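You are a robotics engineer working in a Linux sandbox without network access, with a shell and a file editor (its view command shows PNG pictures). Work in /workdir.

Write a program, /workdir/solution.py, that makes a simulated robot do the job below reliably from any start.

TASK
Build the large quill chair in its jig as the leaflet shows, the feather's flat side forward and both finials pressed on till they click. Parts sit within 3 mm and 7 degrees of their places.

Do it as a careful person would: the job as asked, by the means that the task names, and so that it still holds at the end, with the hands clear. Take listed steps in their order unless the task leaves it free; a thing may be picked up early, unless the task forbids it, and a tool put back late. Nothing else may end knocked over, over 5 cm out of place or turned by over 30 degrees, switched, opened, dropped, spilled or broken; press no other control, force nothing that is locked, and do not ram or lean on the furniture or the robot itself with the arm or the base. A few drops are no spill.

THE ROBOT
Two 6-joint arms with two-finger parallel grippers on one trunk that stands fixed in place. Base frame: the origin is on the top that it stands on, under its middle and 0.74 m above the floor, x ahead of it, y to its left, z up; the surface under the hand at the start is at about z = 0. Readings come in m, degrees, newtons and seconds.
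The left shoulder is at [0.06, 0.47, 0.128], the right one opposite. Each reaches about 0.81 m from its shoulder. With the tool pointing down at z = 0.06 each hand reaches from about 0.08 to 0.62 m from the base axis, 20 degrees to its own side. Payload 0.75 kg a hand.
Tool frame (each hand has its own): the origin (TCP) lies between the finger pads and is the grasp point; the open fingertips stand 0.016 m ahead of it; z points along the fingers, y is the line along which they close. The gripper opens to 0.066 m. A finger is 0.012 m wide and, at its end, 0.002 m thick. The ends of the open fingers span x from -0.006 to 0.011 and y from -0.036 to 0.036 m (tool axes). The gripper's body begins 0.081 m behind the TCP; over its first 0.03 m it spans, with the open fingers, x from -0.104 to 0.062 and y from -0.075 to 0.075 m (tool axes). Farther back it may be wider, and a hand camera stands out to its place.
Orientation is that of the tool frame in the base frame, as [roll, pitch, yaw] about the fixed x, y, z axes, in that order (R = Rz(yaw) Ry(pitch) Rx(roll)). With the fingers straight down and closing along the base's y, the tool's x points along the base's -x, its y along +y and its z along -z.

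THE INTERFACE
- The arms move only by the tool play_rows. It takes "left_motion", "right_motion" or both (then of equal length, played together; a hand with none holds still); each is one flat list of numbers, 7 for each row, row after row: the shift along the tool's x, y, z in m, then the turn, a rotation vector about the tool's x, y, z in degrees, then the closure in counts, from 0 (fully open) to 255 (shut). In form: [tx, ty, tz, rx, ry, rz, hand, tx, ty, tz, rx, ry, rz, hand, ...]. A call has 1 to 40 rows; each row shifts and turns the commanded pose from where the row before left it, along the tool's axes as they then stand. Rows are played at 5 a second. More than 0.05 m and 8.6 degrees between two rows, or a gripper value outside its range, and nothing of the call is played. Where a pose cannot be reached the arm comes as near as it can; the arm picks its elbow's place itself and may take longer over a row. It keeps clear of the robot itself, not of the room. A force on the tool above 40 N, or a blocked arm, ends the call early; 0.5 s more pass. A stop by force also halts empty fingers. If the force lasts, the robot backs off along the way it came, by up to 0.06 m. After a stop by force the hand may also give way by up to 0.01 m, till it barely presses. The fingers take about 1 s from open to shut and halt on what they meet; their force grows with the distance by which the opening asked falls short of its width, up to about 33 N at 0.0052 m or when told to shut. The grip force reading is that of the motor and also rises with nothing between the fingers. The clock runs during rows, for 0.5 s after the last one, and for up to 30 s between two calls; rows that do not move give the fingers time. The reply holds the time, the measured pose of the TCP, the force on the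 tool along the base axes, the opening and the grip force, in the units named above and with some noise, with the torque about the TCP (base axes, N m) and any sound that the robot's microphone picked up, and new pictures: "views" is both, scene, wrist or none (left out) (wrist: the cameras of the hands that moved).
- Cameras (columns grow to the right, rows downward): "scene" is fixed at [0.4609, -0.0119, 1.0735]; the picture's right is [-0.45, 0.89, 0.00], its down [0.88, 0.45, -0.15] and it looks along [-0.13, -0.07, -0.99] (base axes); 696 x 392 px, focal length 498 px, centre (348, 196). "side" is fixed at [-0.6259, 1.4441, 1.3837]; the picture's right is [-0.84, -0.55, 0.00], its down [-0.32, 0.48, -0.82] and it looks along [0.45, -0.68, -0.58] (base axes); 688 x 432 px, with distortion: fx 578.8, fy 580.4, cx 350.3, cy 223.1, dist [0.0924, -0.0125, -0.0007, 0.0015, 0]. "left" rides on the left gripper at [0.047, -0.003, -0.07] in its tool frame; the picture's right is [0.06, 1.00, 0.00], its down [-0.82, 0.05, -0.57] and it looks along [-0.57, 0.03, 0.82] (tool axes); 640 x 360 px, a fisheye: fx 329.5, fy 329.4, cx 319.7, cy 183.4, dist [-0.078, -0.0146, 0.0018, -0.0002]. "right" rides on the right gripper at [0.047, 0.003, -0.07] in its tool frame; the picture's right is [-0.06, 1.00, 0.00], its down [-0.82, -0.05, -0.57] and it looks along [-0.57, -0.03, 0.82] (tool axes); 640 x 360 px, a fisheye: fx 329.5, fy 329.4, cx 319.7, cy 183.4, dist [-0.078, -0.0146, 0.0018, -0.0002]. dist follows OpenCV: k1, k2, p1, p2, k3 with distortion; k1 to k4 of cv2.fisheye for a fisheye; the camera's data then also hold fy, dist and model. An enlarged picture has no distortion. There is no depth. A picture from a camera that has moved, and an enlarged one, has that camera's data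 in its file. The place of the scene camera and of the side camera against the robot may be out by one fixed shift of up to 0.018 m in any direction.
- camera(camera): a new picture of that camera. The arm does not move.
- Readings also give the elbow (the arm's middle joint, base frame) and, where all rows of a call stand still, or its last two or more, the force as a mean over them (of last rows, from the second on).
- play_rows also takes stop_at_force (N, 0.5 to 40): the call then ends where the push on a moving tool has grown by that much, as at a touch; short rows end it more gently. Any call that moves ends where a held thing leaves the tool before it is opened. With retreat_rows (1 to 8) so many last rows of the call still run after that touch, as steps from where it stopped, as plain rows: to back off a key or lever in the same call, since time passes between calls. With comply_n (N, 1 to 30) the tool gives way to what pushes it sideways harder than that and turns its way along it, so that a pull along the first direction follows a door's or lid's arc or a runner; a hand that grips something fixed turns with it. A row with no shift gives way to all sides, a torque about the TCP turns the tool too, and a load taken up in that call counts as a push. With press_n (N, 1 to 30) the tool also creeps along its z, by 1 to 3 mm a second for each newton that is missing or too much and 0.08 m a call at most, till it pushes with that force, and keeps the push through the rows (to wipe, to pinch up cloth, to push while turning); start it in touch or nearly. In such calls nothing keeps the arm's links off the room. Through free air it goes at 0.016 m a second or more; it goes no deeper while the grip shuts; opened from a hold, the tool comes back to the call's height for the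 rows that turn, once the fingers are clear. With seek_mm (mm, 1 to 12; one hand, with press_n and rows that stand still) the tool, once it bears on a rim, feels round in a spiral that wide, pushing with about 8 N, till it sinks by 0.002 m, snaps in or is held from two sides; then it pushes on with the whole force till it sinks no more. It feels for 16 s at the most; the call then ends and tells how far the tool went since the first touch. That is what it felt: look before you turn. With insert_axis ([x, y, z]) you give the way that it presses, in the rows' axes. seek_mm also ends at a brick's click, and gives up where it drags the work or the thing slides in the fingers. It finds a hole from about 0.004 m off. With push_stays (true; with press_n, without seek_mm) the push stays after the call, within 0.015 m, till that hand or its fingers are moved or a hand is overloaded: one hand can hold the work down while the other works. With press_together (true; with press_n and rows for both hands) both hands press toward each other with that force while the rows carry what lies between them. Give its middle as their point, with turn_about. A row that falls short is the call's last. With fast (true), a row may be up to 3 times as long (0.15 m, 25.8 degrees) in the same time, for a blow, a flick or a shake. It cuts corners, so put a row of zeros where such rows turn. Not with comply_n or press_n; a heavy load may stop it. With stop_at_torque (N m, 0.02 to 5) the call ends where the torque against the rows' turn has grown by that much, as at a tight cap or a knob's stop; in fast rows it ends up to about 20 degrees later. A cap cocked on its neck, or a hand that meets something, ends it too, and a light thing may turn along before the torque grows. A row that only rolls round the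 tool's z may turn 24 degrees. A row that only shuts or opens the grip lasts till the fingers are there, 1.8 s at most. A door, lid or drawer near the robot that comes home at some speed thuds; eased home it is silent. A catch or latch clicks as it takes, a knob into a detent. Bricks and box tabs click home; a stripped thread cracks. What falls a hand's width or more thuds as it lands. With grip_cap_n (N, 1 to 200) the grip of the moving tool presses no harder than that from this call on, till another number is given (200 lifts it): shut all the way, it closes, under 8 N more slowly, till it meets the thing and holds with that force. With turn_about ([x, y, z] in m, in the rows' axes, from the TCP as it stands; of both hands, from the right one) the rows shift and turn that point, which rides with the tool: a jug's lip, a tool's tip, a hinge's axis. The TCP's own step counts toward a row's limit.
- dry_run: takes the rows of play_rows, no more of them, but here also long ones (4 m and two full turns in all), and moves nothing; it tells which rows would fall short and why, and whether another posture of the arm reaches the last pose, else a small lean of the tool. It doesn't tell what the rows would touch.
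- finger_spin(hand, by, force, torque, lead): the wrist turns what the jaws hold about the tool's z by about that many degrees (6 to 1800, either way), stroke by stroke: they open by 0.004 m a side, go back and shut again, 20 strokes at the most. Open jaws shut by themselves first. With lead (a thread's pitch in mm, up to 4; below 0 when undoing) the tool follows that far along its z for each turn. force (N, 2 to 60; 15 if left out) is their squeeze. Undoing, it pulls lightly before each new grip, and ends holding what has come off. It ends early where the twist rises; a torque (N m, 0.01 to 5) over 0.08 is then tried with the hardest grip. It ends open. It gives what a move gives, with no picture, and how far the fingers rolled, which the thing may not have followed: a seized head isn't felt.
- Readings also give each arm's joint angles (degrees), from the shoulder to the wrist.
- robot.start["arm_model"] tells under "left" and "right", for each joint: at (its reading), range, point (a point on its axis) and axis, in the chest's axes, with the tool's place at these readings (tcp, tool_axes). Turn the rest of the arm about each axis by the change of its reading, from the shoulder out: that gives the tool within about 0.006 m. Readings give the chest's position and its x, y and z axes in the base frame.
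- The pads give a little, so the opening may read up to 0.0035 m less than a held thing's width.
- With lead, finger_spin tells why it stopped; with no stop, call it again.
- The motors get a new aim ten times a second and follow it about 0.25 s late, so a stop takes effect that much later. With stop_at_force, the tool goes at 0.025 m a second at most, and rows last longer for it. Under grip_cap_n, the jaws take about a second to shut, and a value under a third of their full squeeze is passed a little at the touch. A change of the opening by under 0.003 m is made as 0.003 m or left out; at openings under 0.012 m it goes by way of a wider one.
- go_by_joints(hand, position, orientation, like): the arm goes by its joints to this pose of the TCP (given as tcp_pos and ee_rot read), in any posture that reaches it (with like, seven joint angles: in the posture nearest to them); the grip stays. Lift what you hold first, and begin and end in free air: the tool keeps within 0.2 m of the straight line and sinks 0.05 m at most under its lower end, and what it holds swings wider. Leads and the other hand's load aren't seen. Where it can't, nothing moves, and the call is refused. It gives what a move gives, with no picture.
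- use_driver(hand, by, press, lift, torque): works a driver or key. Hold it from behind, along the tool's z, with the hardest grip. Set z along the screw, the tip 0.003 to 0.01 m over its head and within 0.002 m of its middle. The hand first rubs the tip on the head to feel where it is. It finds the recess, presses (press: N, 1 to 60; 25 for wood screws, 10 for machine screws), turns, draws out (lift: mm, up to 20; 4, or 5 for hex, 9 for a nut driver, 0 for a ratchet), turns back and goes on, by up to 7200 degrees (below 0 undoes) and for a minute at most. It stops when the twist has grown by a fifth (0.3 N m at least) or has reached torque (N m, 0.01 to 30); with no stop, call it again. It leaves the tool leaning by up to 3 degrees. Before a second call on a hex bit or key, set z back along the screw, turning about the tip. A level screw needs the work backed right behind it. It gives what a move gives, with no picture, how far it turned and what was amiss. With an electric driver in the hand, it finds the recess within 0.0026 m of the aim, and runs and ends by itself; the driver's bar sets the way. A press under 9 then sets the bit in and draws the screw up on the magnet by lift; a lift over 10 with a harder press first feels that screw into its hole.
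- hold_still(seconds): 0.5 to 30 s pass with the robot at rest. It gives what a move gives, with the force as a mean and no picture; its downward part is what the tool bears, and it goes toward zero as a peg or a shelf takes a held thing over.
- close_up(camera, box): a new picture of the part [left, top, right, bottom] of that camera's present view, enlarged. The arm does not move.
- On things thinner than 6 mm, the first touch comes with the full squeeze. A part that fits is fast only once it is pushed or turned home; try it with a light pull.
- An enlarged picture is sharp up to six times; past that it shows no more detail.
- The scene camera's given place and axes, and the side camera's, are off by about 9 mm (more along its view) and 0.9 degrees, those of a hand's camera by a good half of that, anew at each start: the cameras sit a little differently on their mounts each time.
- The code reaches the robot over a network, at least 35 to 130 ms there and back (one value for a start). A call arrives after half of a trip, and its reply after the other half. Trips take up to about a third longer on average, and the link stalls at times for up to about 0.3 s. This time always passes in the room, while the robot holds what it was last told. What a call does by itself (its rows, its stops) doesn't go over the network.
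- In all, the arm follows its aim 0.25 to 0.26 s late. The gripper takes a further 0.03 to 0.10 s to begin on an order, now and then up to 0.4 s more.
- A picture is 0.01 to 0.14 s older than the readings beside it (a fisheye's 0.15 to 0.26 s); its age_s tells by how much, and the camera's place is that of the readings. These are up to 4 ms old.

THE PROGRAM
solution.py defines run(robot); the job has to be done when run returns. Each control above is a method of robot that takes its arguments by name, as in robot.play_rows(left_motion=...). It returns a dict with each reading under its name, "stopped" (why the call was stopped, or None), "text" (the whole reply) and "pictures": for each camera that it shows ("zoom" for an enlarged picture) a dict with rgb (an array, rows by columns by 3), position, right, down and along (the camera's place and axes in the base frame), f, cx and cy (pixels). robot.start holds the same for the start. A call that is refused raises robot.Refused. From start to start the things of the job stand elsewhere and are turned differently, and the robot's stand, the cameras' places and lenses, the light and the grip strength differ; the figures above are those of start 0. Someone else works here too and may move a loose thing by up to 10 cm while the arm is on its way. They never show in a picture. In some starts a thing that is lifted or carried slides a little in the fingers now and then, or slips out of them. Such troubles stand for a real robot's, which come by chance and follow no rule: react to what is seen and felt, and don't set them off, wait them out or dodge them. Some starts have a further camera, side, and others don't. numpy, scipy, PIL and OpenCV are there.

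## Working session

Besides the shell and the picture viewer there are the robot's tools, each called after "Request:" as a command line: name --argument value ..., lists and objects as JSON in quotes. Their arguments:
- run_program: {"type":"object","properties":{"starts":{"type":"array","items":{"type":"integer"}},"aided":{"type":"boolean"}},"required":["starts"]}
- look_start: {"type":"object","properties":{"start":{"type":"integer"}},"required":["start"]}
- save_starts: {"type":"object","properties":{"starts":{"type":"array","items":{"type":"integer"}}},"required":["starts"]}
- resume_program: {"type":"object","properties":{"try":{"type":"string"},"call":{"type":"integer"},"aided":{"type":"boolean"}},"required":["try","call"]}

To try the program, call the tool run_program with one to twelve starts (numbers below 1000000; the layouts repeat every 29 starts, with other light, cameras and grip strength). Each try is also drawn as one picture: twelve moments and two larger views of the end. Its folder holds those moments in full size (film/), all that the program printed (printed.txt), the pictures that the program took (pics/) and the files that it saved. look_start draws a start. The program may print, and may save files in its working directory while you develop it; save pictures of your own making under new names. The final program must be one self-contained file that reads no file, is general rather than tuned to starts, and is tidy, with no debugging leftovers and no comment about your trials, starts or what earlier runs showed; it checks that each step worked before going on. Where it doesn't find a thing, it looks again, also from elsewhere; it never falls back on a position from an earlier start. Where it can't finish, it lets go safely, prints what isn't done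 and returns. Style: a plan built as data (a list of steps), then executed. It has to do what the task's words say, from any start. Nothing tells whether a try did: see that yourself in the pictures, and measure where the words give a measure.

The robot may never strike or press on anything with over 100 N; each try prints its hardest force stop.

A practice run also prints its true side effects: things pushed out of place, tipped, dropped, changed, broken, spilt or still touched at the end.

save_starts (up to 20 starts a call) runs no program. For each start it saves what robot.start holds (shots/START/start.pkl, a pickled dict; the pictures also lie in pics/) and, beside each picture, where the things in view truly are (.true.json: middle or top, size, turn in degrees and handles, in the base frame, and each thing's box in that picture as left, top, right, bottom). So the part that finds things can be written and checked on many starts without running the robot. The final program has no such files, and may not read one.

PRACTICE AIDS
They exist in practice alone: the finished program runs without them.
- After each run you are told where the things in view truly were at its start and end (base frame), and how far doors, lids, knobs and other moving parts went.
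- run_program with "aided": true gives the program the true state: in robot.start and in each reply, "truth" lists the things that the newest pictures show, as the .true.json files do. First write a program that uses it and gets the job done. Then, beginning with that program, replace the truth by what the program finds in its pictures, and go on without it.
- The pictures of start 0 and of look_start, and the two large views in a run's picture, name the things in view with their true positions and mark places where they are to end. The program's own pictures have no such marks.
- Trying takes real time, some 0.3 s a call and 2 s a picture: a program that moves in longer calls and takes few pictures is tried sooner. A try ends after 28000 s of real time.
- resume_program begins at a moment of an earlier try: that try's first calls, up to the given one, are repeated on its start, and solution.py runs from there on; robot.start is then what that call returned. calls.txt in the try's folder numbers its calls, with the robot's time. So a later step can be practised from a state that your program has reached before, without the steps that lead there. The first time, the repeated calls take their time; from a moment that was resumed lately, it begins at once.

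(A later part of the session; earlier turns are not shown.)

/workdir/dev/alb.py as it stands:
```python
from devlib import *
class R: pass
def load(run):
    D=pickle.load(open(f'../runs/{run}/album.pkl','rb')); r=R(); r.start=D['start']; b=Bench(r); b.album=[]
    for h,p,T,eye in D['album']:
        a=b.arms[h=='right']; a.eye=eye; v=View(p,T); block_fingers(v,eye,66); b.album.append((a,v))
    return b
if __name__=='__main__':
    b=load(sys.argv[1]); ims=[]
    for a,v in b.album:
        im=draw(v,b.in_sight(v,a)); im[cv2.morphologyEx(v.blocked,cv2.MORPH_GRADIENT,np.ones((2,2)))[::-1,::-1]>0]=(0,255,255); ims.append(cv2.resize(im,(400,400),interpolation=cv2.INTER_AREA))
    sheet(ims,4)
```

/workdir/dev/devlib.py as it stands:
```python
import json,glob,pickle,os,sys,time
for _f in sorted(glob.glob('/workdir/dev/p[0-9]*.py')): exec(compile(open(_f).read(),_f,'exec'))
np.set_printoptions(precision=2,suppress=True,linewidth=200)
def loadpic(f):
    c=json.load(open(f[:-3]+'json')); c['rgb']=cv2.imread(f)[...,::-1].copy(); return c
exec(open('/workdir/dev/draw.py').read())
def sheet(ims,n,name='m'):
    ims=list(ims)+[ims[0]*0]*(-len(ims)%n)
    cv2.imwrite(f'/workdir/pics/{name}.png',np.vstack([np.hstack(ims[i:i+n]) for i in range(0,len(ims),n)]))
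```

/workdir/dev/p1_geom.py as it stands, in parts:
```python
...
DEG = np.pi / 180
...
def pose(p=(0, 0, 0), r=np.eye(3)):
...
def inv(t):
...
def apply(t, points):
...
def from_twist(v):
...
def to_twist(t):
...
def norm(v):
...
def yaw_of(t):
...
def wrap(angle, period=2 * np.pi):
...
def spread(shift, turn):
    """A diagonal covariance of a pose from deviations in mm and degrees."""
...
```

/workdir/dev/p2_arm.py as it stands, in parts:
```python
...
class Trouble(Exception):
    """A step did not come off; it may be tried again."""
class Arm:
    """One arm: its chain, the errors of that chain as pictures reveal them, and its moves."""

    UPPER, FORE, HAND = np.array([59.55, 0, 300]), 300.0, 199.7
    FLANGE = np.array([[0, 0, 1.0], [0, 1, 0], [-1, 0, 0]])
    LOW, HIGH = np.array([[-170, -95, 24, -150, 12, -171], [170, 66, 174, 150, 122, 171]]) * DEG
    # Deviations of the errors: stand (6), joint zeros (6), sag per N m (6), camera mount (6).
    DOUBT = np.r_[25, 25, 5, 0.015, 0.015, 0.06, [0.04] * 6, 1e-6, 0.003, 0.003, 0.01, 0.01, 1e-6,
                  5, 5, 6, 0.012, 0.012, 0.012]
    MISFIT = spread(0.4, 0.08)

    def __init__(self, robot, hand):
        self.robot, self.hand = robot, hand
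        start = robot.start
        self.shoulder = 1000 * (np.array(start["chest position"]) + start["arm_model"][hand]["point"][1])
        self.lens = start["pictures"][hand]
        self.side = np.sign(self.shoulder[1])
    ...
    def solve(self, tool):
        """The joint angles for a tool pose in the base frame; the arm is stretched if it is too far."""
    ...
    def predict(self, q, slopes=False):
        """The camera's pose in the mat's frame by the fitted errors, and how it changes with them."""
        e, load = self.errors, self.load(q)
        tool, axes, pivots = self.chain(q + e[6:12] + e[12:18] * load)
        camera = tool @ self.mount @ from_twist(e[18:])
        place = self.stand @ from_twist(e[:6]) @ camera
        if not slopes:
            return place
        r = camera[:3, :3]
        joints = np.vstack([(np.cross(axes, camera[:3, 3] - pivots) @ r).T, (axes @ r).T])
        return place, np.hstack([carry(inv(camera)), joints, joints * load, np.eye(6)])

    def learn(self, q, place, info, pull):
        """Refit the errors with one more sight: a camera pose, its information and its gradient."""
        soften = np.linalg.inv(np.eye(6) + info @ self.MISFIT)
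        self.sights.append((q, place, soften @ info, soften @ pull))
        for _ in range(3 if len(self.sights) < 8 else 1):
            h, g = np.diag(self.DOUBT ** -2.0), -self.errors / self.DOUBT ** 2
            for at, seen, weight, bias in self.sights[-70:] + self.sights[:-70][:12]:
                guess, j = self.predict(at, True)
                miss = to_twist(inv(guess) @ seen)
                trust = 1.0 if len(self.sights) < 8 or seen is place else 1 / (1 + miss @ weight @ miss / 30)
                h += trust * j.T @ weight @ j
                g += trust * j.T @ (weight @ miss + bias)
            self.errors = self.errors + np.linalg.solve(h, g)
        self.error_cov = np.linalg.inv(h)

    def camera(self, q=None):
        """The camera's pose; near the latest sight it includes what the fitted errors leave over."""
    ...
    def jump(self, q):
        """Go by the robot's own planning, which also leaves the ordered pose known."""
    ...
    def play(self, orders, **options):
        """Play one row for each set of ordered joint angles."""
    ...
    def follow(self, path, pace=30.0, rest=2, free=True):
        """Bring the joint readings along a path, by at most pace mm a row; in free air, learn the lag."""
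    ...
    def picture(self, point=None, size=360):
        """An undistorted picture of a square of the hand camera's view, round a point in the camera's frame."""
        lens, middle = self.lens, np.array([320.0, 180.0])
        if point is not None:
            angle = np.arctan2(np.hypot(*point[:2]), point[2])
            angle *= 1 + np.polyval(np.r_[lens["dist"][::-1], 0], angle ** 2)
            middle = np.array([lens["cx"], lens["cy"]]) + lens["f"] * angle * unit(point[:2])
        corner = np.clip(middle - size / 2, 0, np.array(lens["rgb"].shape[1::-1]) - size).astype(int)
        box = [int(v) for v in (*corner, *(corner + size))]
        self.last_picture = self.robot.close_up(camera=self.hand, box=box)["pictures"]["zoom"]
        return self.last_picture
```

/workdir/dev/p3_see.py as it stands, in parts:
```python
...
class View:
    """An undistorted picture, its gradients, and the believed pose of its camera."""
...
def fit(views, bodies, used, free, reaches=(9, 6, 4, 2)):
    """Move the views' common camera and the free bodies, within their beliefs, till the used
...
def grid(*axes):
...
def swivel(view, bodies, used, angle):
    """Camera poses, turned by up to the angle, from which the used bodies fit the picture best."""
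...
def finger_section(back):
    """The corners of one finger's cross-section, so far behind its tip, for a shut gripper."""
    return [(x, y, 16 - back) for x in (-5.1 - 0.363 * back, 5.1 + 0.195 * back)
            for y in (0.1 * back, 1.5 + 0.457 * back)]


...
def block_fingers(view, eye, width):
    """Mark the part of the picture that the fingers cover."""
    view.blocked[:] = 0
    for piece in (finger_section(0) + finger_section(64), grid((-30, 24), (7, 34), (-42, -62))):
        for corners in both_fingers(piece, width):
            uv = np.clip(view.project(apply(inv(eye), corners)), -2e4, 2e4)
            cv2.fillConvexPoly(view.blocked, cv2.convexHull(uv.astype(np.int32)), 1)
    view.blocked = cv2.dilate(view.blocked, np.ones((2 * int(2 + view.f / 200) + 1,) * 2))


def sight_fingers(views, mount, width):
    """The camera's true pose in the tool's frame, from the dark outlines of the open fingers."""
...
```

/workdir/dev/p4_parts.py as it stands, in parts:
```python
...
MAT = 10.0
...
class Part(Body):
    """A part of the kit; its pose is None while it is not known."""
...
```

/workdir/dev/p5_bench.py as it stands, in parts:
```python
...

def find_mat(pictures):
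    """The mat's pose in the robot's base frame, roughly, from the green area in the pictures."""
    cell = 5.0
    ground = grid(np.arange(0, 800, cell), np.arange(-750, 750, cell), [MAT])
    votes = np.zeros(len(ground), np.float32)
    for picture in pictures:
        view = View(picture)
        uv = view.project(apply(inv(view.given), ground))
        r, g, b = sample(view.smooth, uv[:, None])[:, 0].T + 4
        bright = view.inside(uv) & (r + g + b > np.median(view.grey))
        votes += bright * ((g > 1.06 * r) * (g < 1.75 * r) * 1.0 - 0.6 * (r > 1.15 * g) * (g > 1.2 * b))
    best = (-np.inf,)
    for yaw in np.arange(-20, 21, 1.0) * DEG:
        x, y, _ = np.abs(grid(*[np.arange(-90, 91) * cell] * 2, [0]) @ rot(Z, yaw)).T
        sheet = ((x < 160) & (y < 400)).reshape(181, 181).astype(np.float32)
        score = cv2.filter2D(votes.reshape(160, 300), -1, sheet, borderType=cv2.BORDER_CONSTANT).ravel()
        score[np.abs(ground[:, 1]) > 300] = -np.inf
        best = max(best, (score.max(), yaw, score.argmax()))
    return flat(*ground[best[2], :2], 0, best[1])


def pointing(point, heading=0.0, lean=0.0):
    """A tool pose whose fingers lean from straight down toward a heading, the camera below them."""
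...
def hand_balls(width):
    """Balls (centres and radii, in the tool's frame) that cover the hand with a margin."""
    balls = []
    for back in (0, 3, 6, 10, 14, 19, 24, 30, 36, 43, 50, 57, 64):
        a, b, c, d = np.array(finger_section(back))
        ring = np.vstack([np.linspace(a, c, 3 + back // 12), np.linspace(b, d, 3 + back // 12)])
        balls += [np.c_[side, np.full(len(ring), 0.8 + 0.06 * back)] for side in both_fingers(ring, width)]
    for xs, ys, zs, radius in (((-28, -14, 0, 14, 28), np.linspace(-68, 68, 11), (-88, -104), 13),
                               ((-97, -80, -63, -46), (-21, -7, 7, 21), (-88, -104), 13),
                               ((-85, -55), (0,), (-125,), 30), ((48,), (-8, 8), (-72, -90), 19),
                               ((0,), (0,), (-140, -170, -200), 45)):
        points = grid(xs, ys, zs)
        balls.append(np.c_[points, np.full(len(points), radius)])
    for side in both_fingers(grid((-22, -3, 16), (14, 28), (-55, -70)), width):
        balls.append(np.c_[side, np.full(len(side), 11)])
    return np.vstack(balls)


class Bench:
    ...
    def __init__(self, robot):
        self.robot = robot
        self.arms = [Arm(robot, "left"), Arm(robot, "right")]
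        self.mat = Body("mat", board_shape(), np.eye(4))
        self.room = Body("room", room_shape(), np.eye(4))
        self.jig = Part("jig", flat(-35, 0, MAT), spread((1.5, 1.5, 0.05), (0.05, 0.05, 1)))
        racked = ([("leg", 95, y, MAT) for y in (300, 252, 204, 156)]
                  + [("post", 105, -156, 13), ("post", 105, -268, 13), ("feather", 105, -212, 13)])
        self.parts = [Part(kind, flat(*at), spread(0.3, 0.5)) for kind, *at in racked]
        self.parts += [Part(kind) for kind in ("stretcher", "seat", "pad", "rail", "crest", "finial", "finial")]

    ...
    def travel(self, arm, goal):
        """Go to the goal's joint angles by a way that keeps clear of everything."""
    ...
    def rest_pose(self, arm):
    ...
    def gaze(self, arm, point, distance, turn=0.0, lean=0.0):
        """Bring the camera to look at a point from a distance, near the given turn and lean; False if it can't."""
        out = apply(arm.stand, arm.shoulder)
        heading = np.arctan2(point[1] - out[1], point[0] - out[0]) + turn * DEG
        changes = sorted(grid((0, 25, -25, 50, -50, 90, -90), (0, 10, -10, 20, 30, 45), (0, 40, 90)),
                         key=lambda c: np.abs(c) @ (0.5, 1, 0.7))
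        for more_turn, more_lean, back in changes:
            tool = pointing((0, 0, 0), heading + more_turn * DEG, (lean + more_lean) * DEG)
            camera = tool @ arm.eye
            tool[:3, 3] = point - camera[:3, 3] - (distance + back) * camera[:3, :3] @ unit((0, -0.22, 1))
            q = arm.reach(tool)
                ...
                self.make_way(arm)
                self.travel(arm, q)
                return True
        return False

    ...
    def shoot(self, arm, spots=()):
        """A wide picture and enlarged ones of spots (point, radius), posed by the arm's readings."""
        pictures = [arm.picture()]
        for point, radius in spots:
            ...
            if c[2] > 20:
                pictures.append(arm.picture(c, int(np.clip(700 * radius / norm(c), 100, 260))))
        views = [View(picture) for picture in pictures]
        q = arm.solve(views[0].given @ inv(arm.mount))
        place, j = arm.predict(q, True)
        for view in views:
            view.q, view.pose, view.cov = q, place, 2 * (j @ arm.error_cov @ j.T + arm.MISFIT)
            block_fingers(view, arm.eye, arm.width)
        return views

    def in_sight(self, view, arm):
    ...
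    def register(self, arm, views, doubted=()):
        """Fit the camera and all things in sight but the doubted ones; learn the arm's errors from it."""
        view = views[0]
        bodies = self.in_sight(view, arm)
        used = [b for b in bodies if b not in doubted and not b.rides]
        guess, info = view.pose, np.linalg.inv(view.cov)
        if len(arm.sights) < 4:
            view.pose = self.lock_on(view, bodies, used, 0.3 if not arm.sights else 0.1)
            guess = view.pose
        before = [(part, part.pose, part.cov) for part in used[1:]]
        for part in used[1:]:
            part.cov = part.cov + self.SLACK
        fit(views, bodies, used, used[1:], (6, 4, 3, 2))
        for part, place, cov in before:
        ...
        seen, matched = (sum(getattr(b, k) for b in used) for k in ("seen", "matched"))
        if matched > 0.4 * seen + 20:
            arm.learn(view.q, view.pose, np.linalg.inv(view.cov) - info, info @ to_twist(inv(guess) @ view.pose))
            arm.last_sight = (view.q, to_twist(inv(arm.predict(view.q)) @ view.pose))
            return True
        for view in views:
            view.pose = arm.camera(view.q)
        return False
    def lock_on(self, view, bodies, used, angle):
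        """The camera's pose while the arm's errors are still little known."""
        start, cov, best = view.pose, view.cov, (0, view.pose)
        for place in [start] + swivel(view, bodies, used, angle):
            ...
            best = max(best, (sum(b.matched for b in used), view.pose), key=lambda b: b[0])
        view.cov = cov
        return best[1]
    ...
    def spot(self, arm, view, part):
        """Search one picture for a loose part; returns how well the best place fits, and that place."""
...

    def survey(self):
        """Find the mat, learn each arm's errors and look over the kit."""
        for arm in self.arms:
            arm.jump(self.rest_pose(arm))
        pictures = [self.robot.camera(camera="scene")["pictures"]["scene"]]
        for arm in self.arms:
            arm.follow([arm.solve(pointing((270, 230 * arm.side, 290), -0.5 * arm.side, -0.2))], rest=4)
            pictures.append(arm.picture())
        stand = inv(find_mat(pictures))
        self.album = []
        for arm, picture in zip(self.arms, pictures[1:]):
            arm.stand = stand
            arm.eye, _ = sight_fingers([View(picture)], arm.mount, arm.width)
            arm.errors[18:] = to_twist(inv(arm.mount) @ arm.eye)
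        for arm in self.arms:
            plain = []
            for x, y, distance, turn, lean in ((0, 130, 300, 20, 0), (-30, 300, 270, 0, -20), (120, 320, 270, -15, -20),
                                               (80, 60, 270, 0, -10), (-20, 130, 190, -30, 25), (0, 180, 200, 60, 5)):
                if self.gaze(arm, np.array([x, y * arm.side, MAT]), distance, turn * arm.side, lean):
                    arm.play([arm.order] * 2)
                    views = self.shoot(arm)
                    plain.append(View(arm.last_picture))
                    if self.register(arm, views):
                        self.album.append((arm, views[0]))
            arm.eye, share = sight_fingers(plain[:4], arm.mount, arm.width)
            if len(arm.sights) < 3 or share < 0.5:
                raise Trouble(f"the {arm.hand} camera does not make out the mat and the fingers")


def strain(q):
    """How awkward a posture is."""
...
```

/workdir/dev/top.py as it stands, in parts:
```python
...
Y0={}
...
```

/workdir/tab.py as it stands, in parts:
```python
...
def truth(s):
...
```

View /workdir/pics/m.png

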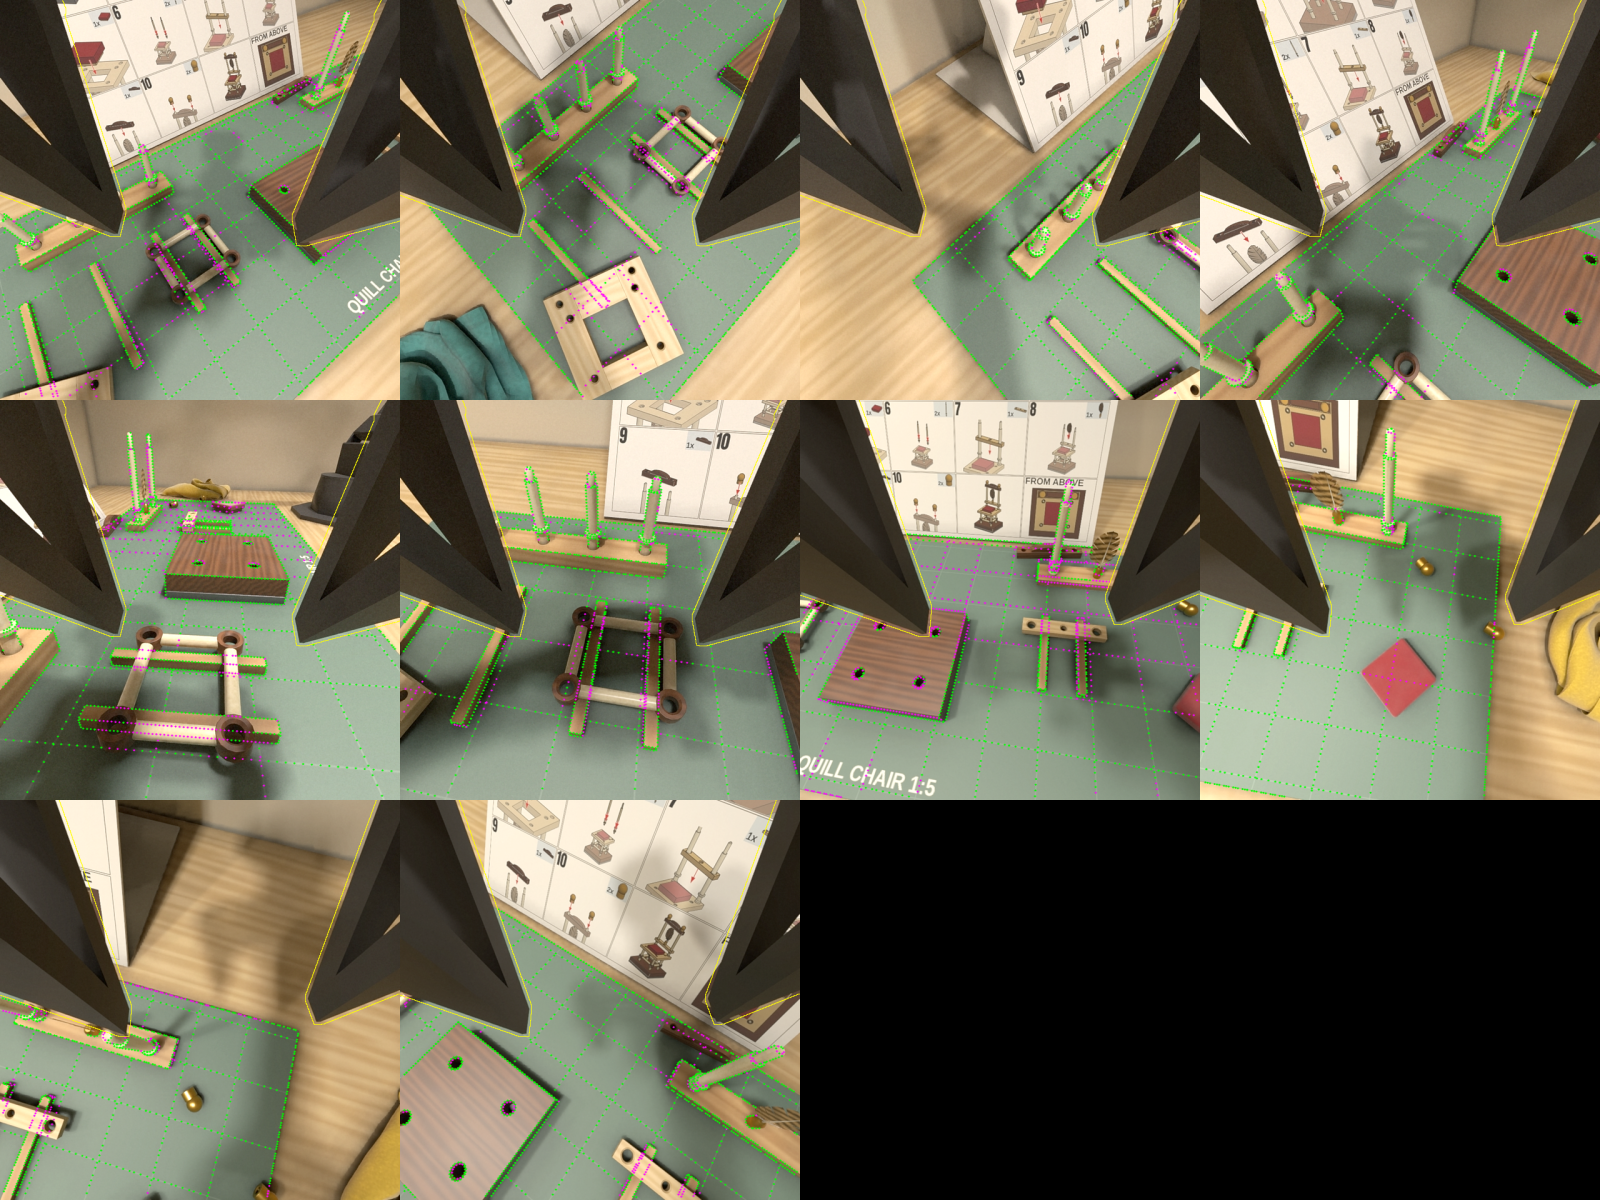

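```bash
cd /workdir/dev; python - <<'EOF'
def sub(f,*pairs):
    s=open(f).read()
    for a,b in pairs:
        assert s.count(a)==1,(f,a,s.count(a)); s=s.replace(a,b)
    open(f,'w').write(s)
open('ed.py','w').write('''def sub(f,*pairs):
    f='/workdir/dev/'+f; s=open(f).read()
    for a,b in pairs:
        assert s.count(a)==1,(f,a,s.count(a)); s=s.replace(a,b)
    open(f,'w').write(s)
def between(f,a,b,new):
    f='/workdir/dev/'+f; s=open(f).read(); assert s.count(a)==1,(a,s.count(a)); i=s.index(a); j=s.index(b,i) if b else len(s)
    open(f,'w').write(s[:i]+new+s[j:])
''')
from ed import *
sub('p3_see.py',("(-5.1 - 0.363 * back, 5.1 + 0.195 * back)","(-1.4 - 0.363 * back, 8.8 + 0.195 * back)"),("grid((-30, 24), (7, 34), (-42, -62))","grid((-26, 28), (7, 34), (-42, -62))"))
sub('p2_arm.py',("5, 5, 6, 0.012, 0.012, 0.012]","1, 1, 1, 0.008, 0.008, 0.008]"),("camera = tool @ self.mount @ from_twist(e[18:])","camera = tool @ self.eye @ from_twist(e[18:])"),
("trust = 1.0 if len(self.sights) < 8 or seen is place else","trust = 1.0 if seen is place and not turn else"),("for _ in range(3 if len(self.sights) < 8 else 1):","for turn in range(4 if len(self.sights) < 8 else 1):"),
('''        self.last_picture = self.robot.close_up(camera=self.hand, box=box)["pictures"]["zoom"]
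        return self.last_picture''','''        return self.robot.close_up(camera=self.hand, box=box)["pictures"]["zoom"]'''))
sub('p5_bench.py',("grid((-22, -3, 16), (14, 28), (-55, -70))","grid((-18, 1, 20), (14, 28), (-55, -70))"),
('''        views = [View(picture) for picture in pictures]
        q = arm.solve(views[0].given @ inv(arm.mount))
        place, j = arm.predict(q, True)
        for view in views:
            view.q, view.pose, view.cov = q, place, 2 * (j @ arm.error_cov @ j.T + arm.MISFIT)
            block_fingers(view, arm.eye, arm.width)
        return views
''','''        views = [View(picture) for picture in pictures]
        for view in views:
            block_fingers(view, arm.eye, arm.width)
        return views
'''),("A wide picture and enlarged ones of spots (point, radius), posed by the arm's readings.","A wide picture and enlarged ones of spots (point, radius)."),
('''        view = views[0]
        bodies = self.in_sight(view, arm)
        used = [b for b in bodies if b not in doubted and not b.rides]
        guess, info = view.pose, np.linalg.inv(view.cov)
        if len(arm.sights) < 4:
            view.pose = self.lock_on(view, bodies, used, 0.3 if not arm.sights else 0.1)
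            guess = view.pose
''','''        view = views[0]
        q = arm.solve(view.given @ inv(arm.mount))
        view.pose, j = arm.predict(q, True)
        view.cov = 2 * (j @ arm.error_cov @ j.T + arm.MISFIT)
        bodies = self.in_sight(view, arm)
        used = [b for b in bodies if b not in doubted and not b.rides]
        lost = len(arm.sights) < 5
        if lost:
            view.pose = self.lock_on(view, bodies, used, 0.1 if arm.sights else 0.3)
        guess, info = view.pose, np.linalg.inv(view.cov)
'''),
('''        if matched > 0.4 * seen + 20:
            arm.learn(view.q, view.pose,''','''        if matched > (0.62 if lost else 0.4) * seen + 20:
            arm.learn(q, view.pose,'''),
("arm.last_sight = (view.q, to_twist(inv(arm.predict(view.q)) @ view.pose))","arm.last_sight = (q, to_twist(inv(arm.predict(q)) @ view.pose))"),("view.pose = arm.camera(view.q)","view.pose = arm.camera(q)"))
between('p5_bench.py','        start, cov, best = view.pose','        view.cov = cov','''        cov, best = view.cov, (0, view.pose)
        for shift in ((0, 0, 0), (0, 0, 0), (25, 0, 0), (-25, 0, 0), (0, 25, 0), (0, -25, 0)):
            view.pose = best[1] @ pose(shift)
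            for place in [view.pose] + swivel(view, bodies, used, angle):
                view.pose, view.cov = place, spread(25, 4)
                fit([view], bodies, used, [], (14, 11, 8, 5, 3))
                share = sum(b.matched for b in used) / (sum(b.seen for b in used) + 50)
                best = max(best, (share, view.pose), key=lambda b: b[0])
            if best[0] > 0.72:
                break
            angle = 0.12
''')
between('p5_bench.py','    def survey(self):','def strain','''    def survey(self):
        """Find the mat, learn each arm's errors and look over the kit."""
        for arm in self.arms:
            arm.jump(self.rest_pose(arm))
        overviews = [self.robot.camera(camera="scene")["pictures"]["scene"]]
        for arm in self.arms:
            pictures = []
            for y, turn in ((300, 0.6), (230, -0.5)):
                arm.follow([arm.solve(pointing((270, y * arm.side, 290), turn * arm.side, -0.2))], rest=4)
                pictures.append(arm.picture())
            overviews += pictures
            arm.eye, share = sight_fingers([View(p) for p in pictures], arm.mount, arm.width)
            if share < 0.4:
                raise Trouble(f"the {arm.hand} camera does not make out the fingers")
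        stand = inv(find_mat(overviews))
        for arm in self.arms:
            arm.stand = stand
        for arm in self.arms:
            failed = []
            for x, y, distance, turn, lean in SURVEY:
                if self.gaze(arm, np.array([x, y * arm.side, MAT]), distance, turn * arm.side, lean):
                    views = self.shoot(arm)
                    (self.album if self.register(arm, views) else failed).append((arm, views[0]))
            self.album += [(arm, view) for _, view in failed if self.register(arm, [view])]
            if len(arm.sights) < 4:
                raise Trouble(f"the {arm.hand} camera does not make out the mat")


''')
sub('p5_bench.py',('''        self.parts += [Part(kind) for''','''        self.album = []
        self.parts += [Part(kind) for'''),('''def find_mat(pictures):''','''# Where each hand's camera looks at first: x, y on its own side, distance, turn and lean.
SURVEY = [(0, 130, 300, 20, 0), (-40, 320, 280, 0, -20), (130, 320, 280, -15, -20), (90, 60, 280, 20, -15),
          (-20, 130, 190, -30, 25), (0, 180, 200, 60, 5)]


def find_mat(pictures):'''),('''                self.travel(arm, q)
                return True''','''                self.travel(arm, q)
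                arm.play([arm.order])
                return True'''))
EOF
cat > det.py <<'EOF'
from alb import *
from top import Y0
os.chdir('..'); sys.path.insert(0,'.'); from tab import truth; os.chdir('dev')
NM={'stretcher':'quill stretcher frame','seat':'maple seat frame','rail':'maple back rail','crest':'arched crest rail','pad':'drop-in seat pad','finial':'brass finial'}
for run in sys.argv[1:]:
    b=load(run); s=int(run.split('start')[1])%29; T=truth(s)
    for part in b.parts[7:13]:
        t0=time.time(); out=[]
        tr=[(np.array(t['centre'])*1000-[360,Y0[s],0],t['yaw']) for t in T if t['name']==NM[part.name]]
        for a,v in b.album:
            sc,P=b.spot(a,v,part)
            if P is None: continue
            d,y=min((norm(apply(P,part.middle)-c),y) for c,y in tr)
            out.append(f'{sc:.2f}'+(f'({d:.0f},{wrap(yaw_of(P)-(y+90)*DEG,2*np.pi/part.turns)/DEG:.0f})' if d<15 else 'x'))
        print(s,part.name,*out,f'{time.time()-t0:.0f}s')
EOF
sed -i 's/a.eye=eye;/a.eye=eye=pose((3.7*(run<"013"),0,0))@eye;/' alb.py; python det.py 012_start0 012_start7
```

```text
Traceback (most recent call last):
  File "/workdir/dev/det.py", line 13, in <module>
    d,y=min((norm(apply(P,part.middle)-c),y) for c,y in tr)
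        ~~~^^^^^^^^^^^^^^^^^^^^^^^^^^^^^^^^^^^^^^^^^^^^^^^^
ValueError: min() iterable argument is empty
```

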